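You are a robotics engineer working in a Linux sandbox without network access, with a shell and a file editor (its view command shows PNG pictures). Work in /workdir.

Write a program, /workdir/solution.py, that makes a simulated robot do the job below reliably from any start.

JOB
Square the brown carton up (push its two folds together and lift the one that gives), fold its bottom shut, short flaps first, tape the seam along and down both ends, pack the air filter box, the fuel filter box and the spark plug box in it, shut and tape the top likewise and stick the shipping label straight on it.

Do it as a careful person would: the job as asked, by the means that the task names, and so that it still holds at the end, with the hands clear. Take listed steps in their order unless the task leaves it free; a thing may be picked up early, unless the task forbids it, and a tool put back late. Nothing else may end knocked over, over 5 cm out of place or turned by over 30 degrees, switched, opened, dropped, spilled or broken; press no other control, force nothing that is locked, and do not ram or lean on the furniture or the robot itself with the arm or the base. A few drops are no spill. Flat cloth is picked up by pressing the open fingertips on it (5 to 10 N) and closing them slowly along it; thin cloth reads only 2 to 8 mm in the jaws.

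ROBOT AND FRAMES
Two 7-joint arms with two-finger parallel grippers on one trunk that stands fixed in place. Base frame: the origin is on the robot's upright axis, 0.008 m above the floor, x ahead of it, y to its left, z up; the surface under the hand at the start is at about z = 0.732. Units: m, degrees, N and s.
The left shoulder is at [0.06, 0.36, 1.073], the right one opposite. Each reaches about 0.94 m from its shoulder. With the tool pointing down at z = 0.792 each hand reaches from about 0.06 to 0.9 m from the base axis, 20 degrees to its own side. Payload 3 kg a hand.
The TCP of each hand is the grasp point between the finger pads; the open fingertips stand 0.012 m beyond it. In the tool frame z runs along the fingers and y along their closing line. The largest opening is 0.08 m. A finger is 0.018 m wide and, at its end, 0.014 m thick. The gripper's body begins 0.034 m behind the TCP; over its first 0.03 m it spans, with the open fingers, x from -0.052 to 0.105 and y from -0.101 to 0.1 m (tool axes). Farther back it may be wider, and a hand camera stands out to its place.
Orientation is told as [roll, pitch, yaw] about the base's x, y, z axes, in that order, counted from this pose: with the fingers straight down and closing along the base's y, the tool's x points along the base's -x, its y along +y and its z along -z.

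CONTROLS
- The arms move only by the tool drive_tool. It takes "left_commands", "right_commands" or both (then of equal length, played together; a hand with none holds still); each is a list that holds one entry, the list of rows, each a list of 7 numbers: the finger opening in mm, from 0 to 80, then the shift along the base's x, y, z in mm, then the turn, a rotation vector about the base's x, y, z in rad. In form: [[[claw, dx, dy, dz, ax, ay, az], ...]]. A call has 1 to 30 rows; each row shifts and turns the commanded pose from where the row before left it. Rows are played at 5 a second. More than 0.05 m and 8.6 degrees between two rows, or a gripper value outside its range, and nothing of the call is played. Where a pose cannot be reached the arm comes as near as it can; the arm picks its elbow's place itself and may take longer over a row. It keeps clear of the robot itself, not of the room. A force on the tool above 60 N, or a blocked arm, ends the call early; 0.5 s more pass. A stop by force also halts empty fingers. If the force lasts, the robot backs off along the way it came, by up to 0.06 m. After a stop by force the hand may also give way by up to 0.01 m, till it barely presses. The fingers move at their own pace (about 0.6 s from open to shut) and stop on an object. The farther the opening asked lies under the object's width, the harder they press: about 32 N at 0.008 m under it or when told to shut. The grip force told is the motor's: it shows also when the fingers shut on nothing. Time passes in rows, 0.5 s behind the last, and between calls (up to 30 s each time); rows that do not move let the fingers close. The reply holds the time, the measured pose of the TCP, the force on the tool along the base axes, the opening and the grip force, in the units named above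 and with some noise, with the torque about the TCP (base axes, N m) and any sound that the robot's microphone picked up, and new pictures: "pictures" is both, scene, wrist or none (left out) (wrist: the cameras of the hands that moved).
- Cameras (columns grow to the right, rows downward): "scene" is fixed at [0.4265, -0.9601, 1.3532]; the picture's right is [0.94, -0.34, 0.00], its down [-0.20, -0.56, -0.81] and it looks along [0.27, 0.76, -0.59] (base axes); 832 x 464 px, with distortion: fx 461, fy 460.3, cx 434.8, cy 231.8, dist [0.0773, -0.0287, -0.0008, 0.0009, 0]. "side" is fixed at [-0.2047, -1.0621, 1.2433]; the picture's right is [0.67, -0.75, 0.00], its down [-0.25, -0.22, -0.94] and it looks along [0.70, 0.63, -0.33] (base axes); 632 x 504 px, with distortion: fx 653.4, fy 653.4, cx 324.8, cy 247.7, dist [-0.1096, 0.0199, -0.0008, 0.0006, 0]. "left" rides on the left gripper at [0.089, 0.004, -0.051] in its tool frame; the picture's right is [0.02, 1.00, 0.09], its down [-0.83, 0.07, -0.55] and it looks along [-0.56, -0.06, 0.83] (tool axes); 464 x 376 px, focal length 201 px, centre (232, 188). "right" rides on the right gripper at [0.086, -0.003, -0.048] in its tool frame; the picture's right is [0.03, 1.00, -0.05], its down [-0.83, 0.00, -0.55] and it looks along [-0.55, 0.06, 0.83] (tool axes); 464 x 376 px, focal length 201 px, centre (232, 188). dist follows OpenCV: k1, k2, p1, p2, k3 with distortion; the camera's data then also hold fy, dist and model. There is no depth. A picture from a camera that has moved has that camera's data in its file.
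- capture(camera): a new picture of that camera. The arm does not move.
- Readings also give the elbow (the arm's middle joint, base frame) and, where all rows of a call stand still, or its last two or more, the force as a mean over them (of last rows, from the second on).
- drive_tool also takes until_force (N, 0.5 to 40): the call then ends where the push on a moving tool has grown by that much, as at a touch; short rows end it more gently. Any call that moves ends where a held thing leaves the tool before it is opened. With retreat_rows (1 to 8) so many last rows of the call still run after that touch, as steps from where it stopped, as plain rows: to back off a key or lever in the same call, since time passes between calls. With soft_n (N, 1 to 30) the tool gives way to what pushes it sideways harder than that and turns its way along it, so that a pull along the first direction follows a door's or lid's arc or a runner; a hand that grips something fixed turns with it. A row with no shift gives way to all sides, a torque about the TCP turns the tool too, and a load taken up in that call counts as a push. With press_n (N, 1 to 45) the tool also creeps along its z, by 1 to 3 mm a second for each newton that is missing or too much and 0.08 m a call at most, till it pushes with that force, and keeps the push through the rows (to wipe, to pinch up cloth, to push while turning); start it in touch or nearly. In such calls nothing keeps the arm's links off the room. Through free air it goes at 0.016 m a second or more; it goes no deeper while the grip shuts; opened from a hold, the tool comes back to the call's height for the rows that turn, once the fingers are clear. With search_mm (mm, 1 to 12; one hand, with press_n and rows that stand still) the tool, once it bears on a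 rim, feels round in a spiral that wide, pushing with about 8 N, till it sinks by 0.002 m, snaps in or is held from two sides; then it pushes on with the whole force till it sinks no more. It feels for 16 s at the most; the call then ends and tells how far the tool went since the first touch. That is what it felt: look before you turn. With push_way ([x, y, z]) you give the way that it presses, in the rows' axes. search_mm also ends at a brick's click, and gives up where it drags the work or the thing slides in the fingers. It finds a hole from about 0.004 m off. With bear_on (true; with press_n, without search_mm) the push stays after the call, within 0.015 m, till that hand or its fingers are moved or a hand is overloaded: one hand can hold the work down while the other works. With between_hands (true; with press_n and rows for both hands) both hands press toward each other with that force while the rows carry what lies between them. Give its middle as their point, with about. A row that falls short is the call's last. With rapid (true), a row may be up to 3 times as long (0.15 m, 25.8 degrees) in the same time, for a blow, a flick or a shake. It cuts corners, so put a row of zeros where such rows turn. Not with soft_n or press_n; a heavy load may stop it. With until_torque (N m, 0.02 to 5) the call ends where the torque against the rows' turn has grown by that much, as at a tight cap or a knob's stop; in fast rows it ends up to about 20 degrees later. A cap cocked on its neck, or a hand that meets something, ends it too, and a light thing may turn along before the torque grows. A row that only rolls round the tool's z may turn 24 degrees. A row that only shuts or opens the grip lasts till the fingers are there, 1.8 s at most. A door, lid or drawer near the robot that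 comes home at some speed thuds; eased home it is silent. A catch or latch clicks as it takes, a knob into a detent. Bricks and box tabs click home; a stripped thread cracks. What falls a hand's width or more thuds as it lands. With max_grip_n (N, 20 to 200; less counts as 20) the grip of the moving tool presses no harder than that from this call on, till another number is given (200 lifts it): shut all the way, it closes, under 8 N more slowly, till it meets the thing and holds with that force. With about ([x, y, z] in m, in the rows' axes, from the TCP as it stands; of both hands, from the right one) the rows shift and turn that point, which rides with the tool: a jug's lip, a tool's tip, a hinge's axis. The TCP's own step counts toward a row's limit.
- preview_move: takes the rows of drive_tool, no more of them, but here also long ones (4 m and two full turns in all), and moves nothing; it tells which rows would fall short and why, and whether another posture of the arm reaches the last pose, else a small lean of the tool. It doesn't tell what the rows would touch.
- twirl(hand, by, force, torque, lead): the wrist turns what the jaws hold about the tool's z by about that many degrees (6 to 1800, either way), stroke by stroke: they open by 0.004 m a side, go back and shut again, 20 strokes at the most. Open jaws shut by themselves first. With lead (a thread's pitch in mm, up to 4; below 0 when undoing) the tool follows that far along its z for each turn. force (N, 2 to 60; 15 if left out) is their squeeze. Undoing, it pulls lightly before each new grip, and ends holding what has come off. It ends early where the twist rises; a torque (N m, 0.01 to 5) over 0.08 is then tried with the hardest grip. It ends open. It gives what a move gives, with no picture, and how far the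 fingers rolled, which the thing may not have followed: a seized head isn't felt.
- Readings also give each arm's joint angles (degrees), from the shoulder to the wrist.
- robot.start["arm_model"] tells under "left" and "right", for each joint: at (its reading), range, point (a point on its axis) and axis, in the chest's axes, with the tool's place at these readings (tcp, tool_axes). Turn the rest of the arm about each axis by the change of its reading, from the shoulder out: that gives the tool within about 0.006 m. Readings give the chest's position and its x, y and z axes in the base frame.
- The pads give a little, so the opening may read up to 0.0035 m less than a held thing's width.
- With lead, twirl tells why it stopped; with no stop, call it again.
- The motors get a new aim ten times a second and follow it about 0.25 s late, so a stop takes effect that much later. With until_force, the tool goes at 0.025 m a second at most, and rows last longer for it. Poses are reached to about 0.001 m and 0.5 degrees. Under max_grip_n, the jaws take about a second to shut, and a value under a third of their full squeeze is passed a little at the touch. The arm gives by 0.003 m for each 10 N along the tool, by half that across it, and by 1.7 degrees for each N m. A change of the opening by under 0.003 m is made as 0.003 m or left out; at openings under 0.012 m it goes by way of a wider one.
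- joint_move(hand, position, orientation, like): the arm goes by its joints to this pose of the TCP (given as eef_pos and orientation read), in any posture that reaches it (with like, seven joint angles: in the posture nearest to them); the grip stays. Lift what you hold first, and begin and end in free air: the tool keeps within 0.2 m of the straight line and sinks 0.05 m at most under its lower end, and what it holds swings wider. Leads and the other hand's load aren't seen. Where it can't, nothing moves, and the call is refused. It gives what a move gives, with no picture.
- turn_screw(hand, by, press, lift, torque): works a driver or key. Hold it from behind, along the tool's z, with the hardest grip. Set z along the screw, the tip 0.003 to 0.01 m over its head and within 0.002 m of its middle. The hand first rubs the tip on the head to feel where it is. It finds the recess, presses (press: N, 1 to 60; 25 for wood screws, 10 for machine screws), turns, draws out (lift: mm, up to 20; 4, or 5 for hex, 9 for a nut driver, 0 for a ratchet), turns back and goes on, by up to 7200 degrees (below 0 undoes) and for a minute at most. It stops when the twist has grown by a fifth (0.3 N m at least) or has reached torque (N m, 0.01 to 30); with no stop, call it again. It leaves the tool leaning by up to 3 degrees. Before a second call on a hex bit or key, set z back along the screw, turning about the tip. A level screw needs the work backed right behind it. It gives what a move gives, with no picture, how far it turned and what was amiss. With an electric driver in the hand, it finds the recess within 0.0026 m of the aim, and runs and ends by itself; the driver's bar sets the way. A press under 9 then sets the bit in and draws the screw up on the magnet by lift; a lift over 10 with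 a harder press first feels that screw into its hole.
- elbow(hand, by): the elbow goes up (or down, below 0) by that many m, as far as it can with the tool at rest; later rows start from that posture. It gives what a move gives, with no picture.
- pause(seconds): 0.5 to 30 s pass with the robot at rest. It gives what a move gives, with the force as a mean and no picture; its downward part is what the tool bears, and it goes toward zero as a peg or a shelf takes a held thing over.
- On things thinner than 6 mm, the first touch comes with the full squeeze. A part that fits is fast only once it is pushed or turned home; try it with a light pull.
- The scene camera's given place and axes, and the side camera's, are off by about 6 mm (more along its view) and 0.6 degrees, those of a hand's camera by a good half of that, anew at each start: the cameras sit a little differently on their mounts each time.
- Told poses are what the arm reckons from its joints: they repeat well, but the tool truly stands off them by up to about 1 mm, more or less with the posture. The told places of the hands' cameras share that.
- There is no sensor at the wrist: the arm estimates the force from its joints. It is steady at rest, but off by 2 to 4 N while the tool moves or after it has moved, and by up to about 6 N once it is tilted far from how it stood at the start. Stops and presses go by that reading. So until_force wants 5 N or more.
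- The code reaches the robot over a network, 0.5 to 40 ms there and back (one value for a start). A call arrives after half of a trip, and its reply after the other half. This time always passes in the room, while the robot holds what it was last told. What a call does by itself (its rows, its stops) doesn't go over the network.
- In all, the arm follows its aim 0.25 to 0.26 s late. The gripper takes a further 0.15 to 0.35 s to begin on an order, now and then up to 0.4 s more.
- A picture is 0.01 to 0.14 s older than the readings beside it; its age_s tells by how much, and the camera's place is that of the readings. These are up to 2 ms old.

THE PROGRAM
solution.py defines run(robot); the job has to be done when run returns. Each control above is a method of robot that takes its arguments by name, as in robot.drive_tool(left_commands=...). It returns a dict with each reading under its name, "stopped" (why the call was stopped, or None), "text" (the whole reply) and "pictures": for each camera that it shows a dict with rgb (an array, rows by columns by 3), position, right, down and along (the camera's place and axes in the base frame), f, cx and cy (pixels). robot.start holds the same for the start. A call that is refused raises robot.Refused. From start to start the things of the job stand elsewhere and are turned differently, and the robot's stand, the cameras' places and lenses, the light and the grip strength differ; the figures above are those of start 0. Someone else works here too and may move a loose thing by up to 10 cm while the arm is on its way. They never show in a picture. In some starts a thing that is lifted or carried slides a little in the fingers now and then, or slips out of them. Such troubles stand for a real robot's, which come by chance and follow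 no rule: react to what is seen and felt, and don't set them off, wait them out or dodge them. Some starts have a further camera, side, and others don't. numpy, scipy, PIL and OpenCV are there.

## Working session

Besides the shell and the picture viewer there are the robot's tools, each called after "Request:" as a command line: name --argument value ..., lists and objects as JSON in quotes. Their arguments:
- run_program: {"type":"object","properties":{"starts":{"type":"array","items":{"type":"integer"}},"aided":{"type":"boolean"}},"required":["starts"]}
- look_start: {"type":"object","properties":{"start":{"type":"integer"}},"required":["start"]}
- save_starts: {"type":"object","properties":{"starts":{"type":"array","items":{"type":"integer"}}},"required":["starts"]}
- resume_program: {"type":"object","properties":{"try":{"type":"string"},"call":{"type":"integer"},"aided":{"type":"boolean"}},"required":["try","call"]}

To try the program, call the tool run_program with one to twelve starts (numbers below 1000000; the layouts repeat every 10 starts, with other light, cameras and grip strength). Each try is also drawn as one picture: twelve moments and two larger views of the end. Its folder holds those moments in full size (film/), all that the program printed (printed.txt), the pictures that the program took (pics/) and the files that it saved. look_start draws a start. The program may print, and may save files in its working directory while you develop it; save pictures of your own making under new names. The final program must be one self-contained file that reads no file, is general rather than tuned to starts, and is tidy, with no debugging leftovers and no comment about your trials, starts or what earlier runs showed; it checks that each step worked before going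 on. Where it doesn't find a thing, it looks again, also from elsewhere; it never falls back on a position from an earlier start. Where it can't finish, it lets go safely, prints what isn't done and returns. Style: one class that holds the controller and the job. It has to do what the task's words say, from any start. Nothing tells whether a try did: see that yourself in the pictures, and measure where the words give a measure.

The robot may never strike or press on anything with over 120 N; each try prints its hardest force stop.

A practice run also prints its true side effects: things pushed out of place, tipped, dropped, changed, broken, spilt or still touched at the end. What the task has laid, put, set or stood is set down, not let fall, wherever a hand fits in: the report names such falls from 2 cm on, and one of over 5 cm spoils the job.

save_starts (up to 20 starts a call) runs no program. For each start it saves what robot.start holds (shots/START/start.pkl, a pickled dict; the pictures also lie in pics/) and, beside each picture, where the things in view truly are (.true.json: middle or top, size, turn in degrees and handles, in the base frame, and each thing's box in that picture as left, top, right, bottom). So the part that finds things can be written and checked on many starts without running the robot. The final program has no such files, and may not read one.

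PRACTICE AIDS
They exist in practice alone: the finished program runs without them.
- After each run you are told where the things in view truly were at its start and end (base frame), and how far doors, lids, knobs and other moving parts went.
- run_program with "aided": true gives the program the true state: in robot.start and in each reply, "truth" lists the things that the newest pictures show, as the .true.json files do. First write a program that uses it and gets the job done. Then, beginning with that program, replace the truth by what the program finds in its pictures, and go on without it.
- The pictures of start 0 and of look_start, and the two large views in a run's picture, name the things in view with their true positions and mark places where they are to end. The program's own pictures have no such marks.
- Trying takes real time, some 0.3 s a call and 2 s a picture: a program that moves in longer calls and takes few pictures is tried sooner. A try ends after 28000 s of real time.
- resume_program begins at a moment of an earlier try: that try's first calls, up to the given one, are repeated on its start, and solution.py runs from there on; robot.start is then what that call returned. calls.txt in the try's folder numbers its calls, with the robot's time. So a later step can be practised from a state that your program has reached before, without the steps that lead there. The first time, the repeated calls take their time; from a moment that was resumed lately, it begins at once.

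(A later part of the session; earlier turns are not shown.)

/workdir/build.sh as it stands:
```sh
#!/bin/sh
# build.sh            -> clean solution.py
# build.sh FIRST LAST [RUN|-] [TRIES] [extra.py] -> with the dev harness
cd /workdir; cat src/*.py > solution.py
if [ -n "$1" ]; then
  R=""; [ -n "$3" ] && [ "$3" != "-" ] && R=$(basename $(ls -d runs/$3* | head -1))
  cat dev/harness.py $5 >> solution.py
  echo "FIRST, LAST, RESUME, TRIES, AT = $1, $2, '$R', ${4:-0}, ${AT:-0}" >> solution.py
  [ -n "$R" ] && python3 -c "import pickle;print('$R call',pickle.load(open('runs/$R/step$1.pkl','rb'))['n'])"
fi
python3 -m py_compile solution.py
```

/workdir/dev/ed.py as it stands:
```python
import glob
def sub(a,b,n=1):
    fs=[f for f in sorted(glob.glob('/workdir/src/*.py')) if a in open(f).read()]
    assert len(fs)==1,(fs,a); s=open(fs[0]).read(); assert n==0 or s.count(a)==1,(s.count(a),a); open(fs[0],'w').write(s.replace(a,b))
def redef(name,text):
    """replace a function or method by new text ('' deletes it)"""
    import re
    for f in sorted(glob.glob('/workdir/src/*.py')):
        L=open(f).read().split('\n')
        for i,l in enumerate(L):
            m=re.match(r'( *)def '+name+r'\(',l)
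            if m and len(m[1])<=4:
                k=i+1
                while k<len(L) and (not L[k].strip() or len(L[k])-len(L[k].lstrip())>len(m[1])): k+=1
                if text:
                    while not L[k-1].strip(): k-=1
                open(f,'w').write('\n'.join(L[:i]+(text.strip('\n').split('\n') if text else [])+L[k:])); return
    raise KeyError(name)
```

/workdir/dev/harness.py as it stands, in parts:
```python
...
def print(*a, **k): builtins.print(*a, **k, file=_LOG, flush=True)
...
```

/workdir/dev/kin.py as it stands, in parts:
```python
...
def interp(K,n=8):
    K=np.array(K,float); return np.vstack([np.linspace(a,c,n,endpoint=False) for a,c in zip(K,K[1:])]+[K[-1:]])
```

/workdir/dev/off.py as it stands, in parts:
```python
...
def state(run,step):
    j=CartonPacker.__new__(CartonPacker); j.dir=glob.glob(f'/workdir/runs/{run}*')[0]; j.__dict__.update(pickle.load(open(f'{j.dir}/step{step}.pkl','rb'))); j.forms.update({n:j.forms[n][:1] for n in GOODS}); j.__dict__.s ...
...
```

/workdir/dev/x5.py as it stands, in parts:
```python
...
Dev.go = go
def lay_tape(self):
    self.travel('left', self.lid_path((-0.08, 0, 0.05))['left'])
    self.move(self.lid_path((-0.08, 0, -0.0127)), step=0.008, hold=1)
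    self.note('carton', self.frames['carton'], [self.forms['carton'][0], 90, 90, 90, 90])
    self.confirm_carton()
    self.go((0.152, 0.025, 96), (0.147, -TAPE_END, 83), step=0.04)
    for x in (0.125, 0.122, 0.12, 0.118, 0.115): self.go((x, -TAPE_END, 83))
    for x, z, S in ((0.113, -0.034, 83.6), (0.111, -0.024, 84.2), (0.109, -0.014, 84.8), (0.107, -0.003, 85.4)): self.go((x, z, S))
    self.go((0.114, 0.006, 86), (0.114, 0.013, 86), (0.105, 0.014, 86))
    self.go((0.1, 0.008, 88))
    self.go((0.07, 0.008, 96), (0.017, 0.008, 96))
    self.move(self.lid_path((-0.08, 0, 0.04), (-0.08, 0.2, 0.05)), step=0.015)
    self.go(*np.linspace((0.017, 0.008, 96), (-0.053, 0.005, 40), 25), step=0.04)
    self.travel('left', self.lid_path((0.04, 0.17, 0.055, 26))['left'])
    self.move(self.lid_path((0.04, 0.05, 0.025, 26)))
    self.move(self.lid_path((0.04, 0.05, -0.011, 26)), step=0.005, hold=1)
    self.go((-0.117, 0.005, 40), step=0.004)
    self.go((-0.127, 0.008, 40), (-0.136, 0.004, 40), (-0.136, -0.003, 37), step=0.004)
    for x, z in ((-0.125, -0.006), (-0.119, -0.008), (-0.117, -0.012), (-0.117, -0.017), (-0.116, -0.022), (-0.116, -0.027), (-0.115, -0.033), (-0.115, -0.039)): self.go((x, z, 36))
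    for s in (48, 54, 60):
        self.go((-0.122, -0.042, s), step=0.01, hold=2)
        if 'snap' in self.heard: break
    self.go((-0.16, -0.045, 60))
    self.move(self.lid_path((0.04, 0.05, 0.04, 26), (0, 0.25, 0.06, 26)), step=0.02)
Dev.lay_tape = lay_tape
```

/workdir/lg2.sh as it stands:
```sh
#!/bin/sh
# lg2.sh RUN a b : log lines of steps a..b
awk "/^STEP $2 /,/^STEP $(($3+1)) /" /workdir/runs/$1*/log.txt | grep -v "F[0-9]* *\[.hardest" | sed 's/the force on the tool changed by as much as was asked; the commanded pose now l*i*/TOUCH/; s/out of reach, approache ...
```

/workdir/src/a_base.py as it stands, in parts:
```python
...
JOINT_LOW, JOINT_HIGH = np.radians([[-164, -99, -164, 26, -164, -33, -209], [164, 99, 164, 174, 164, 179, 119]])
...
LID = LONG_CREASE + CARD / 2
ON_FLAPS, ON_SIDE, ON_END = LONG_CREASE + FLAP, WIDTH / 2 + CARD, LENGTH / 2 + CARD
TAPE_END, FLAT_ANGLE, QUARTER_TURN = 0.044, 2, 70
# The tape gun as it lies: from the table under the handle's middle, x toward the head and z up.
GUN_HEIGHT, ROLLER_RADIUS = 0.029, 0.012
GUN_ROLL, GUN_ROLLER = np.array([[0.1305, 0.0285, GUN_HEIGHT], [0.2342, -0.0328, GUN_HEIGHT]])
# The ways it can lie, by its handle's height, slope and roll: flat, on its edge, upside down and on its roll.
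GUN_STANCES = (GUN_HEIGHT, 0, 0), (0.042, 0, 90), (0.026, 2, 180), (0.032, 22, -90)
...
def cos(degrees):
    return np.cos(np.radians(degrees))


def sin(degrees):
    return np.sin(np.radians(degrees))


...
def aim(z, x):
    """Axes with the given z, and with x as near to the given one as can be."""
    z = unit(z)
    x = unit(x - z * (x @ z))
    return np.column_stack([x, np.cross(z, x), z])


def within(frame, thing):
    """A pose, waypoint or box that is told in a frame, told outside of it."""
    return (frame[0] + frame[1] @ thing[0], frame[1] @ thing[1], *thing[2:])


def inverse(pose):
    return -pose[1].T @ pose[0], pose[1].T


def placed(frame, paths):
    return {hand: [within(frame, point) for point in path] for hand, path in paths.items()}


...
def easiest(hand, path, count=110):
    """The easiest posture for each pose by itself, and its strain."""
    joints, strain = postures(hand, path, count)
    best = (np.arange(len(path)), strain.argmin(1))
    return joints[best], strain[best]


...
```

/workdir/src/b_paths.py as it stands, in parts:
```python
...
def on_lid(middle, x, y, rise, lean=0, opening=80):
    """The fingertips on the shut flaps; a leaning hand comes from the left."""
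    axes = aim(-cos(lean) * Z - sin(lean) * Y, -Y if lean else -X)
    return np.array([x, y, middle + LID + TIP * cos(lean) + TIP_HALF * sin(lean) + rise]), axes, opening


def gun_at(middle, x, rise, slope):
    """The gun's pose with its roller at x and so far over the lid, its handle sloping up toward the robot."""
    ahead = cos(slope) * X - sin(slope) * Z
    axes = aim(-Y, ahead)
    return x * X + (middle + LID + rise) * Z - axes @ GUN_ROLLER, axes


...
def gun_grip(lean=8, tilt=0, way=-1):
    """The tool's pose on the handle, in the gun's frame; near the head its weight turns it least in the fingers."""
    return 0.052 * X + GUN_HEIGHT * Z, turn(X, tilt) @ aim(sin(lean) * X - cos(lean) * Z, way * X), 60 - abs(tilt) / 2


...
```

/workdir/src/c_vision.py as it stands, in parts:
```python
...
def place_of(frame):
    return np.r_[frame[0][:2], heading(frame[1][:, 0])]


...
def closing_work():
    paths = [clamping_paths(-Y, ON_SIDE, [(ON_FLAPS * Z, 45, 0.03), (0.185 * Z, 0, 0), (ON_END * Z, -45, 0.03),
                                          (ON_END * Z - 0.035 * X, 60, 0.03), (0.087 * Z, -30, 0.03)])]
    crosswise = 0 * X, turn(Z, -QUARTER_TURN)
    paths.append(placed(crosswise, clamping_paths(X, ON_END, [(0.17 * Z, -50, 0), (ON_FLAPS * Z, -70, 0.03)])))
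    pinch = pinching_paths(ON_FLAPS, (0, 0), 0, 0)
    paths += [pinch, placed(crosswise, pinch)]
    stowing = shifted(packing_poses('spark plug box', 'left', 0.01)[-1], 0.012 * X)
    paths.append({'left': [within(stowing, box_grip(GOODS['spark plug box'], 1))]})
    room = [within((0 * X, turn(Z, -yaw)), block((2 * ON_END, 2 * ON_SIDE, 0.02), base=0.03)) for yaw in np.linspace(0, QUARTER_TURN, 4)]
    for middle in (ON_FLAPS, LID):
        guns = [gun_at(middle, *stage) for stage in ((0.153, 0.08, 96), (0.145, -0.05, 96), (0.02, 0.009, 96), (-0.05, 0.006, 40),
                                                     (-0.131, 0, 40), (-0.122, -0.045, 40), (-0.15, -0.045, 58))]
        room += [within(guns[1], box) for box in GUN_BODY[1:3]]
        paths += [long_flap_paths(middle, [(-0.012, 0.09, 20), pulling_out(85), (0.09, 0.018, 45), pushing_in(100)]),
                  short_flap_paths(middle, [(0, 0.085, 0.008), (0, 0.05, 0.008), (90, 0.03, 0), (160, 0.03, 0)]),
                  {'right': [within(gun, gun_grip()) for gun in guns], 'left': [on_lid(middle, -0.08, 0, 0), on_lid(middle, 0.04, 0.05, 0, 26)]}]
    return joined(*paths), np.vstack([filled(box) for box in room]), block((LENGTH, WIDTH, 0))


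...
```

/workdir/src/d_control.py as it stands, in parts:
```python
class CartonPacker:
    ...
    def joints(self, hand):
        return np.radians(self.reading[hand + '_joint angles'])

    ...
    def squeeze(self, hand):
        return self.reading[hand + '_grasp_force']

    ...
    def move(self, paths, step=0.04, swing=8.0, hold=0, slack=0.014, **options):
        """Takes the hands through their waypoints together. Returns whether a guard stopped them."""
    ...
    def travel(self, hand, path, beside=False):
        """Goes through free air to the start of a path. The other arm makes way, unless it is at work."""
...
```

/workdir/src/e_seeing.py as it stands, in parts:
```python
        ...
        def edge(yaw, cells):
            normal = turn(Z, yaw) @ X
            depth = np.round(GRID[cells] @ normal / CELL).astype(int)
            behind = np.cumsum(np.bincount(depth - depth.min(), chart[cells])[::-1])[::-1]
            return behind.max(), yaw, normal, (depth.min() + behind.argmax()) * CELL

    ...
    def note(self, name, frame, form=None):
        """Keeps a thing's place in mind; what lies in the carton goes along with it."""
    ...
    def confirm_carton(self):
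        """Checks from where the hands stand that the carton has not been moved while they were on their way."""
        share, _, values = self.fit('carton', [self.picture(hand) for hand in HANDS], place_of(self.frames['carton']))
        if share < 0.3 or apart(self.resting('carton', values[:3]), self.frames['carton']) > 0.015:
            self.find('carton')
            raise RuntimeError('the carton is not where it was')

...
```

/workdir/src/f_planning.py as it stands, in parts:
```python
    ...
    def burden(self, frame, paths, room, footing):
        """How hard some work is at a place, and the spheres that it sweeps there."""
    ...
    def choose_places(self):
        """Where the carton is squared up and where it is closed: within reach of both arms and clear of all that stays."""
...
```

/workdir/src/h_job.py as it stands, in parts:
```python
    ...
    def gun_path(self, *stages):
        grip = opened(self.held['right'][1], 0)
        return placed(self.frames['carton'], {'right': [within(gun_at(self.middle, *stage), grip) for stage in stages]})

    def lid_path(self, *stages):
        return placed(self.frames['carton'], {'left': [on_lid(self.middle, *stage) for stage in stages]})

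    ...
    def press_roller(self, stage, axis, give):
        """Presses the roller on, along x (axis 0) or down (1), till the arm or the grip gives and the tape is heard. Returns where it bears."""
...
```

```bash
cd /workdir && python3 - <<'E'
exec(open('dev/ed.py').read())
redef('lay_tape','''    def lay_tape(self):
        """Draws tape up the far end, along the seam and down the near end, while the left hand holds the flaps down.

        The weaker the grip, the more the gun is sloped so that the push on the end walls doesn't pry the jaws open.
        """
        weak = np.interp(self.squeeze('right'), (24, 38), (1, 0))
        self.travel('left', self.lid_path((-0.08, 0, 0.05))['left'])
        self.move(self.lid_path((-0.08, 0, -0.0127)), step=0.008, hold=1)
        self.note('carton', self.frames['carton'], [self.forms['carton'][0], 90, 90, 90, 90])
        self.confirm_carton()
        far, top = self.tape_far_end(96 - 13 * weak, 0.008 * weak)
        self.move(self.gun_path((0.07, top - 0.004, 96), (0.017, top - 0.004, 96)), step=0.005)
        self.move(self.lid_path((-0.08, 0, 0.04), (-0.08, 0.2, 0.05)), step=0.015)
        self.move(self.gun_path(*np.linspace((0.017, top - 0.004, 96), (-0.053, top - 0.007, 40), 25)))
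        self.travel('left', self.lid_path((0.04, 0.17, 0.055, 26))['left'])
        self.move(self.lid_path((0.04, 0.05, 0.025, 26)))
        self.move(self.lid_path((0.04, 0.05, -0.011, 26)), step=0.005, hold=1)
        self.tape_near_end(far - 2 * (ON_END + ROLLER_RADIUS), top, 40 - 28 * weak)
        self.move(self.lid_path((0.04, 0.05, 0.04, 26), (0, 0.25, 0.06, 26)), step=0.02)

    def tape_far_end(self, slope, more):
        """Rolls up the far end, pressing on by so much more, and onto the lid. Returns the roller's x at that end and its rise on the lid."""
        self.move(self.gun_path((0.152, 0.025, 96), (0.147, -TAPE_END, slope)))
        self.heard = ''
        far = self.press_roller((ON_END + ROLLER_RADIUS, -TAPE_END, slope), 0, -0.009)
        self.move(self.gun_path((far - 0.01, -TAPE_END, slope), *[(far - x, rise, slope + 300 * more) for x, rise in (
            (0.01 + more, -0.003), (0.007 + more / 2, 0.006), (0.01, 0.013), (0.019, 0.014))]), step=0.005)
        if 'rip' not in self.heard:
            raise RuntimeError('the tape has not taken hold')
        top = self.press_roller((far - 0.024, ROLLER_RADIUS, slope + 300 * more), 1, -0.004)
        self.move(self.gun_path((far - 0.026, top - 0.004, slope + 300 * more)))
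        return far, top

    def tape_near_end(self, near, top, flattest):
        """Rolls off the lid and down the near end, with the gun as flat as asked if the arm allows, and tips it to cut the tape."""
        self.move(self.gun_path(*[(near + x, top + rise, 40) for x, rise in (
            (0.01, -0.007), (0, -0.004), (-0.009, -0.008), (-0.009, -0.018))]), step=0.004)
        slope = 40
        while slope > flattest + 2 and self.joints('right')[4] < JOINT_HIGH[4] - 0.07:
            slope -= 4
            self.move(self.gun_path((near - 0.006, top - 0.018, slope)))
        self.heard, give = '', np.interp(slope, (12, 40), (0.004, 0.008))
        wall = self.press_roller((near, -0.011, slope), 0, give)
        self.move(self.gun_path((wall + give, -0.012, slope), (wall + give, 0.002 - TAPE_END, slope)), step=0.004)
        for slope in range(48, 73, 6):
            if not self.heard.endswith('snap'):
                self.move(self.gun_path((wall, -TAPE_END, slope)), swing=2, hold=2)
        self.move(self.gun_path((near - 0.034, -0.045, 60)), step=0.005)
''')
sub("""                  {'right': [within(gun, gun_grip()) for gun in guns], 'left': [on_lid(middle, -0.08, 0, 0), on_lid(middle, 0.04, 0.05, 0, 26)]}]""",
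"""                  {'right': [within(gun, gun_grip()) for gun in guns] + [within(gun_at(middle, -0.13, -0.006, 18), gun_grip(19))],
                   'left': [on_lid(middle, -0.08, 0, 0), on_lid(middle, 0.04, 0.05, 0, 26)]}]""")
E
cat > /tmp/a.py <<'E'
exec(open('/workdir/dev/off.py').read())
W=closing_work()
for r in ['109_start100','109_start101','109_start102','114_start113','109_start104','114_start115','114_start116','109_start107','114_start118','114_start119'][int(sys.argv[1])::2]:
    j=state(r,1); old=state(r,2).work_place; j.choose_places()
    st={h:easiest(h,p)[1].max().round(2) for h,p in placed(j.work_place,W[0]).items()}
    print(r[-3:],place_of(old),place_of(j.work_place),round(j.burden(j.work_place,*W)[0],2),*st.values(),easiest('right',[within(j.work_place,within(gun_at(m,-0.13,-0.006,s),gun_grip(19))) for m in (ON_FLAPS,LID) for s in (28,20,12)])[1].round(1))
E
export OMP_NUM_THREADS=1; python3 /tmp/a.py 0 & python3 /tmp/a.py 1; wait
```

```text
100 [ 0.628 -0.162 -2.5  ] [ 0.628 -0.15  -5.   ] 1.49 0.22 0.84 [0.6 0.8 1.  0.6 0.7 0.8]
101 [ 0.65  -0.125 -7.5  ] [ 0.65  -0.137 -7.5  ] 1.23 0.4 0.69 [0.5 0.7 0.8 0.5 0.5 0.6]
113 [  0.672  -0.075 -12.5  ] [  0.672  -0.088 -10.   ] 0.5 0.18 0.49 [0.2 0.4 0.6 0.3 0.4 0.4]
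115 [  0.672  -0.012 -15.   ] [  0.672  -0.025 -10.   ] 2.18 0.12 0.74 [0.4 0.7 0.8 0.4 0.5 0.4]
107 [ 0.657 -0.013 -7.5  ] [ 0.657 -0.025 -7.5  ] 1.3 0.05 0.61 [0.3 0.6 0.7 0.3 0.4 0.3]
119 [ 0.657 -0.087 -7.5  ] [ 0.657 -0.087 -7.5  ] 0.8 0.07 0.52 [0.3 0.5 0.6 0.3 0.4 0.4]Traceback (most recent call last):
  File "/tmp/a.py", line 4, in <module>
    j=state(r,1); old=state(r,2).work_place; j.choose_places()
                      ~~~~~^^^^^
  File "<string>", line 31, in state
FileNotFoundError: [Errno 2] No such file or directory: '/workdir/runs/109_start102/step2.pkl'
```

```bash
cd /workdir && W=170 ./lg2.sh 114_start116 9 9 | head -16; K=1 ./tp.py 114_start116;
```

```text
STEP 9 taping the bottom (call 233, t 525, cpu 27)
 [239] gun v[237, 239] [0.97] [ 0.669 -0.676 23.216] [] true at [-0.5 -0.7 28.8] yaw 0.8
 [241] gun v[241] [0.99] [ 0.671 -0.676 23.17 ] [] true at [-1.9 -0.5 28.8] yaw 0.8
 [249] gun v[249] [1.0] [ 0.67 -0.676 23.279] [] true at [-1.7 -0.2 28.8] yaw 0.7
 [261] carton v[259, 261] [0.88] [ 0.651 -0.1 -8.775] [88.2 54.2 89. 52.6 90. ] true th 87.9 at [ 0.9 -0.5 125.8] yaw 0.0 tilt 0.0 flaps [53, 90, 53, 93]
 [263] grip v[263] [0.88, 0.88, 0.88, 0.01, 0.88, 0.88, 0.88, 0.02, 0.88, 0.88, 0.87, 0.02, 0.44, 0.42, 0.45, 0.03] [-1.2 0. 0.9] -11.0
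 [268] confirm 0.79 3
tape_seam: the roller has not met the carton
 [304] gun v[304] [0.94] [ 0.685 -0.668 22.658] [] true at [-2.2 -1. 28.8] yaw 0.3
 [308] gun v[306, 308] [0.96] [ 0.682 -0.669 22.24 ] [] true at [ 0.3 -1.3 28.8] yaw 0.8
 [310] gun v[310] [0.99] [ 0.684 -0.669 22.489] [] true at [-1.6 -1. 28.8] yaw 0.5
 [318] gun v[318] [0.99] [ 0.684 -0.668 22.535] [] true at [-1.6 -1.3 28.8] yaw 0.5
 [329] carton v[327, 329] [0.06, 0.53] [ 0.556 -0.012 2.977] [ 83.7 112.2 89.3 82.8 89.8] true th 87.4 at [-24.2 -1.1 125.8] yaw 0.2 tilt 0.0 flaps [53, 90, 53, 93]
fetch_gun: the carton has been moved
 [337] gun v[337] [0.97] [ 0.685 -0.668 21.963] [] true at [-1.8 -0.9 28.8] yaw 1.0
 [341] gun v[339, 341] [0.97] [ 0.684 -0.668 21.911] [] true at [-0.6 -1.2 28.8] yaw 1.1
114_start116 9 grip 20 swing -11.0: (147,-44,96)F-1,1g1 (120,-44,95)F4,1g4 (116,-44,95)F4,0g10 (111,-44,95)F4,-1g17 (107,-45,95)F3,-1g20 (103,-44,95)F4,-0g26 (99,-44,95)F5,-0g30 (95,-44,95)F2,-0g36 (85,15,95)F6,2g39R (80,10,95)F2,3g52 (26,11,94)F5,5g132R (17,9,96)F-0,0g1R (-54,5,40)F-0,-1g1 (-54,5,40)F-2,-2g1 (-54,5,40)F1,-0g1 (-161,2,40)F-1,2g1 (-160,-5,40)F1,2g1 (-144,-10,40)F-1,-1g1 (-136,-11,40)F-1,-1g1 (-127,-11,40)F-1,0g1 (-119,-11,40)F-0,-0g1 (-110,-11,40)F-2,0g1 (-102,-11,40)F-1,-1g1 (-94,-11,40)F-1,0g1 (-103,18,40)F1,0g1 (-103,18,40)F0,-1g1
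```

```bash
cd /workdir && ./tp.py 109_start100 109_start103 109_start104 109_start108 111_start101 111_start102 111_start105 111_start106 111_start109 114_start111 114_start113 114_start118 | python3 -c "
import sys,re
F=[];N=[];Tp=[]
for l in sys.stdin:
    P=[tuple(map(int,m)) for m in re.findall(r'\((-?\d+),(-?\d+),(\d+)\)',l)]
    f=[p[0] for p in P if p[0]>110 and p[1]<-40 and p[0]<140]; n=[p[0] for p in P if p[0]<-100 and -17<p[1]<-9 and p[2]<45 and p[0]>-131]; t=[p[1] for p in P if 10<p[0]<20]
    F+=f[-1:]; N+=n[-1:]; Tp+=t[-1:]
print(F,N,Tp,sep='\n')"
python3 - <<'E'
exec(open('dev/ed.py').read())
sub('''def gun_at(middle, x, rise, slope):
    """The gun's pose with its roller at x and so far over the lid, its handle sloping up toward the robot."""
    ahead = cos(slope) * X - sin(slope) * Z
    axes = aim(-Y, ahead)
    return x * X + (middle + LID + rise) * Z - axes @ GUN_ROLLER, axes
''','''def gun_at(middle, x, rise, slope, twist=0):
    """The gun's pose with its roller at x and so far over the lid, its handle sloping up toward the robot.

    A twist about the grip presses the roller on, and leaves the gun's true slope as it is when the arm or the jaws give.
    """
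    axes, twisted = (aim(-Y, cos(angle) * X - sin(angle) * Z) for angle in (slope, slope + twist))
    return x * X + (middle + LID + rise) * Z - axes @ GUN_ROLLER + (axes - twisted) @ gun_grip()[0], twisted
''')
sub("gun_at(middle, -0.13, -0.006, 18)","gun_at(middle, -TAPE_REACH, -0.01, 40, -20)")
sub("GUN_HEIGHT, ROLLER_RADIUS = 0.029, 0.012\n","GUN_HEIGHT, ROLLER_RADIUS = 0.029, 0.012\nTAPE_REACH = ON_END + ROLLER_RADIUS\n")
redef('press_roller','''    def press_roller(self, *stage):
        """Aims the gun at a stage, and returns how far the arm gives at the roller, in the carton's axes."""
        self.move(self.gun_path(stage), step=0.004, swing=1.5, hold=1)
        reached, aimed = (within(within(pose, inverse(self.held['right'][1])), (GUN_ROLLER, np.eye(3)))[0]
                          for pose in (self.pose('right'), self.aimed['right']))
        return (reached - aimed) @ self.frames['carton'][1]

    def press_on_end(self, x, rise, slope):
        """Twists the roller against an end wall till the tape is heard and the arm has given a little more. Returns the twist."""
        self.heard, since = '', []
        for twist in np.sign(x) * np.r_[1:5, 6:27:2]:
            give = np.sign(x) * self.press_roller(x, rise, slope, twist)[0]
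            if 'rip' in self.heard:
                since.append(give)
                if give > since[0] + 0.0015 or len(since) > 4:
                    break
        if not since:
            raise RuntimeError('the tape has not taken hold')
        return twist

    def press_on_lid(self, x, slope):
        """Lowers the roller till it bears on the lid, and returns its rise there."""
        for rise in ROLLER_RADIUS - np.arange(0.004, 0.02, 0.003):
            give = self.press_roller(x, rise, slope)[2]
            if give > 0.002:
                return rise + give
        raise RuntimeError('the roller has not met the lid')
''')
redef('lay_tape','''    def lay_tape(self):
        """Draws tape up the far end, along the seam and down the near end, while the left hand holds the flaps down."""
        self.travel('left', self.lid_path((-0.08, 0, 0.05))['left'])
        self.move(self.lid_path((-0.08, 0, -0.0127)), step=0.008, hold=1)
        self.note('carton', self.frames['carton'], [self.forms['carton'][0], 90, 90, 90, 90])
        self.confirm_carton()
        twist = self.tape_far_end()
        top = self.press_on_lid(0.101, 90)
        self.move(self.gun_path((0.099, top - 0.004, 90), (0.07, top - 0.004, 96), (0.017, top - 0.004, 96)), step=0.005)
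        self.move(self.lid_path((-0.08, 0, 0.04), (-0.08, 0.2, 0.05)), step=0.015)
        trailing = top - 0.004, 40, twist - 1.5
        stages = (0.017, top - 0.004, 96, 0), (-0.009, top - 0.004, 75, 0), (-0.053, *trailing)
        self.move(self.gun_path(*np.linspace(*stages[:2], 9, endpoint=False), *np.linspace(*stages[1:], 16)))
        self.travel('left', self.lid_path((0.04, 0.17, 0.055, 26))['left'])
        self.move(self.lid_path((0.04, 0.05, 0.025, 26)))
        self.move(self.lid_path((0.04, 0.05, -0.011, 26)), step=0.005, hold=1)
        self.move(self.gun_path((-ON_END, *trailing), *[(-TAPE_REACH - x, top - drop, 40) for x, drop in (
            (0, 0.004), (0.009, 0.008), (0.009, 0.018))]), step=0.004, swing=3)
        self.tape_near_end()
        self.move(self.lid_path((0.04, 0.05, 0.04, 26), (0, 0.25, 0.06, 26)), step=0.02)
''')
redef('tape_far_end','''    def tape_far_end(self):
        """Rolls up the far end and over its edge. Returns the twist that this takes."""
        self.move(self.gun_path((0.152, 0.025, 90), (0.147, -TAPE_END, 85)))
        twist = self.press_on_end(TAPE_REACH, -TAPE_END, 85)
        self.move(self.gun_path((TAPE_REACH, -0.002, 85, twist), (TAPE_REACH, 0.006, 85, 2),
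                                (TAPE_REACH - 0.008, 0.015, 87), (TAPE_REACH - 0.019, 0.015, 90)), step=0.005, swing=3)
        return twist
''')
redef('tape_near_end','''    def tape_near_end(self):
        """Rolls down the near end and tips the gun there till its blade cuts the tape."""
        x = 0.002 - TAPE_REACH
        twist = self.press_on_end(x, -0.011, 40)
        self.move(self.gun_path((x, 0.002 - TAPE_END, 40, twist)), step=0.004)
        for slope in range(48, 73, 6):
            if not self.heard.endswith('snap'):
                self.move(self.gun_path((x, -TAPE_END, slope)), swing=2, hold=2)
        self.move(self.gun_path((x - 0.036, -0.045, 60)), step=0.005, swing=4)
''')
E
./build.sh 0 17 - 2
```

```text
[126, 126, 124, 124, 126, 126, 126, 126, 126, 125, 126, 127, 123, 124, 127, 125, 125, 123, 123, 125, 124, 125, 125]
[-123, -124, -122, -122, -123, -123, -122, -121, -115, -122, -124, -124, -123, -123, -123, -124, -124]
[11, 10, 12, 12, 12, 10, 10, 9, 12, 11, 11, 10, 14, 12, 13, 12, 12, 12, 11, 12, 11, 11, 10]
```

Request:
run_program --starts '[115,116,110,114]' --aided true

```text
start 115: the program ran to its end; ended at 1163 s after 574 calls; force stops 0; side effects: air filter box was dropped, not set down; air filter box was let fall 13 cm into its place; picture: runs/118_start115/film.png
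truly, at the start (base frame, m): brown carton middle [0.7, -0.16, 0.742], turned -59.0 degrees; air filter box middle [0.595, 0.088, 0.761], turned 113.0 degrees; brown carton inside top [0.662, -0.183, 0.818], turned -59.0 degrees; fuel filter box middle [0.834, 0.032, 0.761], turned 166.0 degrees; spark plug box middle [0.685, 0.201, 0.755], turned -113.0 degrees; shipping label middle [0.905, 0.225, 0.815], turned -95.0 degrees; brown carton left bottom flap middle [0.609, -0.174, 0.748], turned to 0.0 degrees (shut 90.0, open 0.0); brown carton front bottom flap middle [0.624, -0.206, 0.742], turned to 0.0 degrees (shut 90.0, open 0.0); brown carton back bottom flap middle [0.701, -0.335, 0.751], turned to 0.0 degrees (shut 90.0, open 0.0); brown carton left wall middle [0.682, -0.13, 0.748], turned to 2.0 degrees (shut 90.0, open 0.0); brown carton right bottom flap middle [0.723, -0.363, 0.744], turned to -0.0 degrees (shut 90.0, open 0.0); brown carton back wall middle [0.777, -0.289, 0.751], turned to 178.0 degrees (shut 90.0, open 0.0); brown carton right wall middle [0.796, -0.319, 0.744], turned to 2.0 degrees (shut 90.0, open 0.0); brown carton left top flap middle [0.755, -0.087, 0.748], turned to 0.0 degrees (shut 90.0, open 0.0); brown carton front top flap middle [0.776, -0.115, 0.742], turned to 0.0 degrees (shut 90.0, open 0.0); brown carton back top flap middle [0.854, -0.243, 0.751], turned to 0.0 degrees (shut 90.0, open 0.0)
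truly, at the end (base frame, m): brown carton middle [0.651, -0.131, 0.792], turned 160.0 degrees; air filter box middle [0.672, -0.07, 0.765], turned -114.0 degrees; brown carton inside top [0.677, -0.059, 0.748], turned 160.0 degrees; fuel filter box middle [0.707, 0.337, 0.761], turned 167.0 degrees; spark plug box middle [0.617, -0.038, 0.762], turned -109.0 degrees; shipping label middle [0.905, 0.225, 0.815], turned -95.0 degrees; brown carton right top flap middle [0.569, -0.02, 0.877], turned to 0.0 degrees (shut 90.0, open 0.0); brown carton front top flap middle [0.64, -0.159, 0.867], turned to -51.0 degrees (shut 90.0, open 0.0); brown carton right wall middle [0.569, -0.019, 0.792], turned to 87.7 degrees (shut 90.0, open 0.0); brown carton back top flap middle [0.708, 0.042, 0.868], turned to -48.8 degrees (shut 90.0, open 0.0); brown carton left top flap middle [0.78, -0.097, 0.877], turned to -1.3 degrees (shut 90.0, open 0.0); brown carton back wall middle [0.698, 0.015, 0.792], turned to 92.3 degrees (shut 90.0, open 0.0); brown carton right bottom flap middle [0.606, -0.031, 0.745], turned to 89.8 degrees (shut 90.0, open 0.0); brown carton front bottom flap middle [0.664, -0.095, 0.742], turned to 90.1 degrees (shut 90.0, open 0.0); brown carton back bottom flap middle [0.685, -0.021, 0.742], turned to 90.0 degrees (shut 90.0, open 0.0); brown carton left wall middle [0.779, -0.097, 0.792], turned to 87.7 degrees (shut 90.0, open 0.0)
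truly, parts that move: brown carton left bottom flap turns from 90 (shut) to 0 (open) degrees: 0 at the start, 0 to 154 on the way, 89.8 at the end; brown carton front bottom flap turns from 90 (shut) to 0 (open) degrees: 0 at the start, -88 to 90.4 on the way, 90.1 at the end; brown carton back bottom flap turns from 90 (shut) to 0 (open) degrees: 0 at the start, -88.2 to 90.4 on the way, 90 at the end; brown carton left wall turns from 90 (shut) to 0 (open) degrees: 2 at the start, 2 to 135 on the way, 87.7 at the end; brown carton right bottom flap turns from 90 (shut) to 0 (open) degrees: -0 at the start, -0 to 148 on the way, 89.8 at the end; brown carton back wall turns from 90 (shut) to 0 (open) degrees: 178 at the start, 45 to 178 on the way, 92.3 at the end; brown carton right wall turns from 90 (shut) to 0 (open) degrees: 2 at the start, 2 to 135 on the way, 87.7 at the end; brown carton left top flap turns from 90 (shut) to 0 (open) degrees: 0 at the start, -1.5 to 0 on the way, -1.3 at the end

start 116: the program ran to its end; ended at 821 s after 413 calls; force stops 0; side effects: none; picture: runs/118_start116/film.png
truly, at the start (base frame, m): brown carton middle [0.703, -0.138, 0.747], turned -86.0 degrees; air filter box middle [0.68, 0.252, 0.765], turned 167.0 degrees; brown carton inside top [0.658, -0.141, 0.824], turned -86.0 degrees; fuel filter box middle [0.796, 0.106, 0.765], turned 158.0 degrees; spark plug box middle [0.667, 0.139, 0.759], turned 64.0 degrees; shipping label middle [0.857, 0.215, 0.821], turned -113.0 degrees; brown carton back bottom flap middle [0.625, -0.294, 0.756], turned to 0.0 degrees (shut 90.0, open 0.0); brown carton right bottom flap middle [0.631, -0.329, 0.75], turned to -0.0 degrees (shut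 90.0, open 0.0); brown carton back wall middle [0.714, -0.287, 0.756], turned to 178.0 degrees (shut 90.0, open 0.0); brown carton right wall middle [0.716, -0.323, 0.75], turned to 2.0 degrees (shut 90.0, open 0.0); brown carton front bottom flap middle [0.614, -0.144, 0.747], turned to 0.0 degrees (shut 90.0, open 0.0); brown carton left bottom flap middle [0.616, -0.109, 0.754], turned to 0.0 degrees (shut 90.0, open 0.0); brown carton back top flap middle [0.802, -0.281, 0.756], turned to 0.0 degrees (shut 90.0, open 0.0); brown carton right top flap middle [0.801, -0.316, 0.75], turned to -0.0 degrees (shut 90.0, open 0.0); brown carton left wall middle [0.7, -0.103, 0.754], turned to 2.0 degrees (shut 90.0, open 0.0); brown carton front top flap middle [0.791, -0.131, 0.747], turned to 0.0 degrees (shut 90.0, open 0.0)
truly, at the end (base frame, m): brown carton middle [0.569, -0.149, 0.872], turned -9.0 degrees; air filter box middle [0.68, 0.252, 0.765], turned 167.0 degrees; brown carton inside top [0.582, -0.073, 0.917], turned -9.0 degrees; fuel filter box middle [0.756, 0.335, 0.765], turned 158.0 degrees; spark plug box middle [0.661, 0.361, 0.759], turned 65.0 degrees; shipping label middle [0.857, 0.215, 0.821], turned -113.0 degrees; brown carton front bottom flap middle [0.576, -0.112, 0.922], turned to 90.4 degrees (shut 90.0, open 0.0); brown carton back bottom flap middle [0.594, -0.036, 0.923], turned to 90.3 degrees (shut 90.0, open 0.0); brown carton left bottom flap middle [0.512, -0.063, 0.918], turned to 92.0 degrees (shut 90.0, open 0.0); brown carton right bottom flap middle [0.658, -0.085, 0.918], turned to 91.4 degrees (shut 90.0, open 0.0); red tape gun middle [0.772, -0.62, 0.775], turned 22.0 degrees; brown carton back wall middle [0.6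, 0.001, 0.872], turned to 92.2 degrees (shut 90.0, open 0.0); brown carton left wall middle [0.474, -0.055, 0.872], turned to 87.8 degrees (shut 90.0, open 0.0); brown carton right wall middle [0.695, -0.092, 0.872], turned to 87.8 degrees (shut 90.0, open 0.0); brown carton front top flap middle [0.569, -0.148, 0.783], turned to 1.2 degrees (shut 90.0, open 0.0); brown carton back top flap middle [0.6, 0.001, 0.783], turned to 0.6 degrees (shut 90.0, open 0.0)
truly, parts that move: brown carton back bottom flap turns from 90 (shut) to 0 (open) degrees: 0 at the start, -87.3 to 90.4 on the way, 90.3 at the end; brown carton right bottom flap turns from 90 (shut) to 0 (open) degrees: -0 at the start, -0 to 150.5 on the way, 91.4 at the end; brown carton back wall turns from 90 (shut) to 0 (open) degrees: 178 at the start, 45.2 to 178 on the way, 92.2 at the end; brown carton right wall turns from 90 (shut) to 0 (open) degrees: 2 at the start, 2 to 134.8 on the way, 87.8 at the end; brown carton front bottom flap turns from 90 (shut) to 0 (open) degrees: 0 at the start, -88.4 to 90.4 on the way, 90.4 at the end; brown carton left bottom flap turns from 90 (shut) to 0 (open) degrees: 0 at the start, 0 to 151.3 on the way, 92 at the end; brown carton back top flap turns from 90 (shut) to 0 (open) degrees: 0 at the start, 0 to 1.5 on the way, 0.6 at the end; brown carton right top flap turns from 90 (shut) to 0 (open) degrees: -0 at the start, -0 to -0 on the way, 0 at the end

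start 110: the program ran to its end; ended at 1257 s after 581 calls; force stops 0; side effects: none; picture: runs/118_start110/film.png
truly, at the start (base frame, m): brown carton middle [0.66, -0.335, 0.734], turned -97.0 degrees; air filter box middle [0.63, -0.12, 0.751], turned -107.0 degrees; brown carton inside top [0.615, -0.33, 0.81], turned -97.0 degrees; fuel filter box middle [0.738, -0.162, 0.751], turned 170.0 degrees; spark plug box middle [0.693, 0.0, 0.745], turned 77.0 degrees; shipping label middle [0.796, -0.023, 0.807], turned -119.0 degrees; brown carton front bottom flap middle [0.571, -0.324, 0.734], turned to 0.0 degrees (shut 90.0, open 0.0); brown carton back bottom flap middle [0.553, -0.473, 0.743], turned to 0.0 degrees (shut 90.0, open 0.0); brown carton left bottom flap middle [0.58, -0.29, 0.74], turned to 0.0 degrees (shut 90.0, open 0.0); brown carton right bottom flap middle [0.552, -0.508, 0.736], turned to -0.0 degrees (shut 90.0, open 0.0); label feeder middle [0.819, -0.035, 0.769], turned -119.0 degrees; brown carton left wall middle [0.664, -0.301, 0.74], turned to 2.0 degrees (shut 90.0, open 0.0); brown carton back wall middle [0.641, -0.484, 0.743], turned to 178.0 degrees (shut 90.0, open 0.0); brown carton right wall middle [0.636, -0.519, 0.736], turned to 2.0 degrees (shut 90.0, open 0.0); brown carton left top flap middle [0.748, -0.311, 0.74], turned to 0.0 degrees (shut 90.0, open 0.0); brown carton front top flap middle [0.748, -0.347, 0.734], turned to 0.0 degrees (shut 90.0, open 0.0)
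truly, at the end (base frame, m): brown carton middle [0.626, -0.226, 0.784], turned 175.0 degrees; air filter box middle [0.637, -0.149, 0.754], turned 85.0 degrees; fuel filter box middle [0.64, -0.152, 0.792], turned -95.0 degrees; spark plug box middle [0.578, -0.144, 0.752], turned 81.0 degrees; shipping label middle [0.796, -0.023, 0.807], turned -119.0 degrees; brown carton left top flap middle [0.705, -0.157, 0.83], turned to 91.1 degrees (shut 90.0, open 0.0); brown carton back top flap middle [0.633, -0.111, 0.835], turned to 90.4 degrees (shut 90.0, open 0.0); brown carton front top flap middle [0.63, -0.188, 0.835], turned to 90.3 degrees (shut 90.0, open 0.0); brown carton left wall middle [0.743, -0.159, 0.784], turned to 88.5 degrees (shut 90.0, open 0.0); brown carton back wall middle [0.636, -0.073, 0.784], turned to 91.5 degrees (shut 90.0, open 0.0); brown carton right top flap middle [0.558, -0.142, 0.829], turned to 92.5 degrees (shut 90.0, open 0.0); brown carton left bottom flap middle [0.705, -0.157, 0.738], turned to 90.5 degrees (shut 90.0, open 0.0); brown carton back bottom flap middle [0.633, -0.111, 0.734], turned to 90.0 degrees (shut 90.0, open 0.0); label feeder middle [0.819, -0.035, 0.769], turned -119.0 degrees; brown carton front bottom flap middle [0.63, -0.188, 0.734], turned to 90.0 degrees (shut 90.0, open 0.0); brown carton right wall middle [0.52, -0.139, 0.784], turned to 88.5 degrees (shut 90.0, open 0.0)
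truly, parts that move: brown carton front bottom flap turns from 90 (shut) to 0 (open) degrees: 0 at the start, -88.8 to 90.5 on the way, 90 at the end; brown carton back bottom flap turns from 90 (shut) to 0 (open) degrees: 0 at the start, -86.9 to 90.4 on the way, 90 at the end; brown carton left bottom flap turns from 90 (shut) to 0 (open) degrees: 0 at the start, 0 to 153.7 on the way, 90.5 at the end; brown carton right bottom flap turns from 90 (shut) to 0 (open) degrees: -0 at the start, -0 to 148 on the way, 89.7 at the end; brown carton left wall turns from 90 (shut) to 0 (open) degrees: 2 at the start, 2 to 134.6 on the way, 88.5 at the end; brown carton back wall turns from 90 (shut) to 0 (open) degrees: 178 at the start, 45.4 to 178 on the way, 91.5 at the end; brown carton right wall turns from 90 (shut) to 0 (open) degrees: 2 at the start, 2 to 134.6 on the way, 88.5 at the end; brown carton left top flap turns from 90 (shut) to 0 (open) degrees: 0 at the start, -2 to 147.3 on the way, 91.1 at the end

start 114: the program ran to its end; ended at 1080 s after 484 calls; force stops 0; side effects: none; picture: runs/118_start114/film.png
truly, at the start (base frame, m): brown carton middle [0.715, -0.127, 0.746], turned -93.0 degrees; air filter box middle [0.621, 0.074, 0.764], turned 13.0 degrees; brown carton inside top [0.671, -0.124, 0.823], turned -93.0 degrees; fuel filter box middle [0.771, 0.091, 0.764], turned -116.0 degrees; spark plug box middle [0.753, 0.312, 0.758], turned -92.0 degrees; shipping label middle [0.873, 0.174, 0.82], turned -87.0 degrees; brown carton back bottom flap middle [0.619, -0.272, 0.755], turned to 0.0 degrees (shut 90.0, open 0.0); brown carton front bottom flap middle [0.627, -0.122, 0.746], turned to 0.0 degrees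 (shut 90.0, open 0.0); brown carton right bottom flap middle [0.621, -0.307, 0.749], turned to -0.0 degrees (shut 90.0, open 0.0); brown carton left bottom flap middle [0.633, -0.087, 0.753], turned to 0.0 degrees (shut 90.0, open 0.0); brown carton back wall middle [0.707, -0.277, 0.755], turned to 178.0 degrees (shut 90.0, open 0.0); brown carton right wall middle [0.705, -0.312, 0.749], turned to 2.0 degrees (shut 90.0, open 0.0); brown carton left wall middle [0.717, -0.092, 0.753], turned to 2.0 degrees (shut 90.0, open 0.0); brown carton back top flap middle [0.796, -0.281, 0.755], turned to 0.0 degrees (shut 90.0, open 0.0); brown carton front top flap middle [0.804, -0.132, 0.746], turned to 0.0 degrees (shut 90.0, open 0.0); brown carton right top flap middle [0.79, -0.316, 0.749], turned to -0.0 degrees (shut 90.0, open 0.0)
truly, at the end (base frame, m): brown carton middle [0.659, -0.158, 0.797], turned 168.0 degrees; air filter box middle [0.677, -0.083, 0.768], turned 78.0 degrees; brown carton inside top [0.675, -0.083, 0.752], turned 168.0 degrees; fuel filter box middle [0.679, -0.081, 0.807], turned 78.0 degrees; spark plug box middle [0.615, -0.071, 0.765], turned -106.0 degrees; shipping label middle [0.873, 0.174, 0.82], turned -87.0 degrees; brown carton left top flap middle [0.744, -0.098, 0.844], turned to 90.1 degrees (shut 90.0, open 0.0); brown carton right top flap middle [0.6, -0.065, 0.844], turned to 90.1 degrees (shut 90.0, open 0.0); brown carton front top flap middle [0.667, -0.12, 0.847], turned to 90.3 degrees (shut 90.0, open 0.0); brown carton back top flap middle [0.677, -0.044, 0.847], turned to 90.3 degrees (shut 90.0, open 0.0); brown carton right wall middle [0.562, -0.059, 0.797], turned to 87.6 degrees (shut 90.0, open 0.0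); brown carton left wall middle [0.781, -0.105, 0.797], turned to 87.6 degrees (shut 90.0, open 0.0); brown carton back wall middle [0.685, -0.006, 0.797], turned to 92.4 degrees (shut 90.0, open 0.0); brown carton left bottom flap middle [0.744, -0.098, 0.75], turned to 90.1 degrees (shut 90.0, open 0.0); brown carton right bottom flap middle [0.6, -0.065, 0.75], turned to 89.7 degrees (shut 90.0, open 0.0); brown carton front bottom flap middle [0.667, -0.12, 0.746], turned to 90.0 degrees (shut 90.0, open 0.0)
truly, parts that move: brown carton back bottom flap turns from 90 (shut) to 0 (open) degrees: 0 at the start, -86.7 to 90.3 on the way, 90 at the end; brown carton front bottom flap turns from 90 (shut) to 0 (open) degrees: 0 at the start, -88 to 90.4 on the way, 90 at the end; brown carton right bottom flap turns from 90 (shut) to 0 (open) degrees: -0 at the start, -0 to 148.1 on the way, 89.7 at the end; brown carton left bottom flap turns from 90 (shut) to 0 (open) degrees: 0 at the start, 0 to 153 on the way, 90.1 at the end; brown carton back wall turns from 90 (shut) to 0 (open) degrees: 178 at the start, 45 to 178 on the way, 92.4 at the end; brown carton right wall turns from 90 (shut) to 0 (open) degrees: 2 at the start, 2 to 135 on the way, 87.6 at the end; brown carton left wall turns from 90 (shut) to 0 (open) degrees: 2 at the start, 2 to 135 on the way, 87.6 at the end; brown carton back top flap turns from 90 (shut) to 0 (open) degrees: 0 at the start, -86.8 to 90.3 on the way, 90.3 at the end
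```

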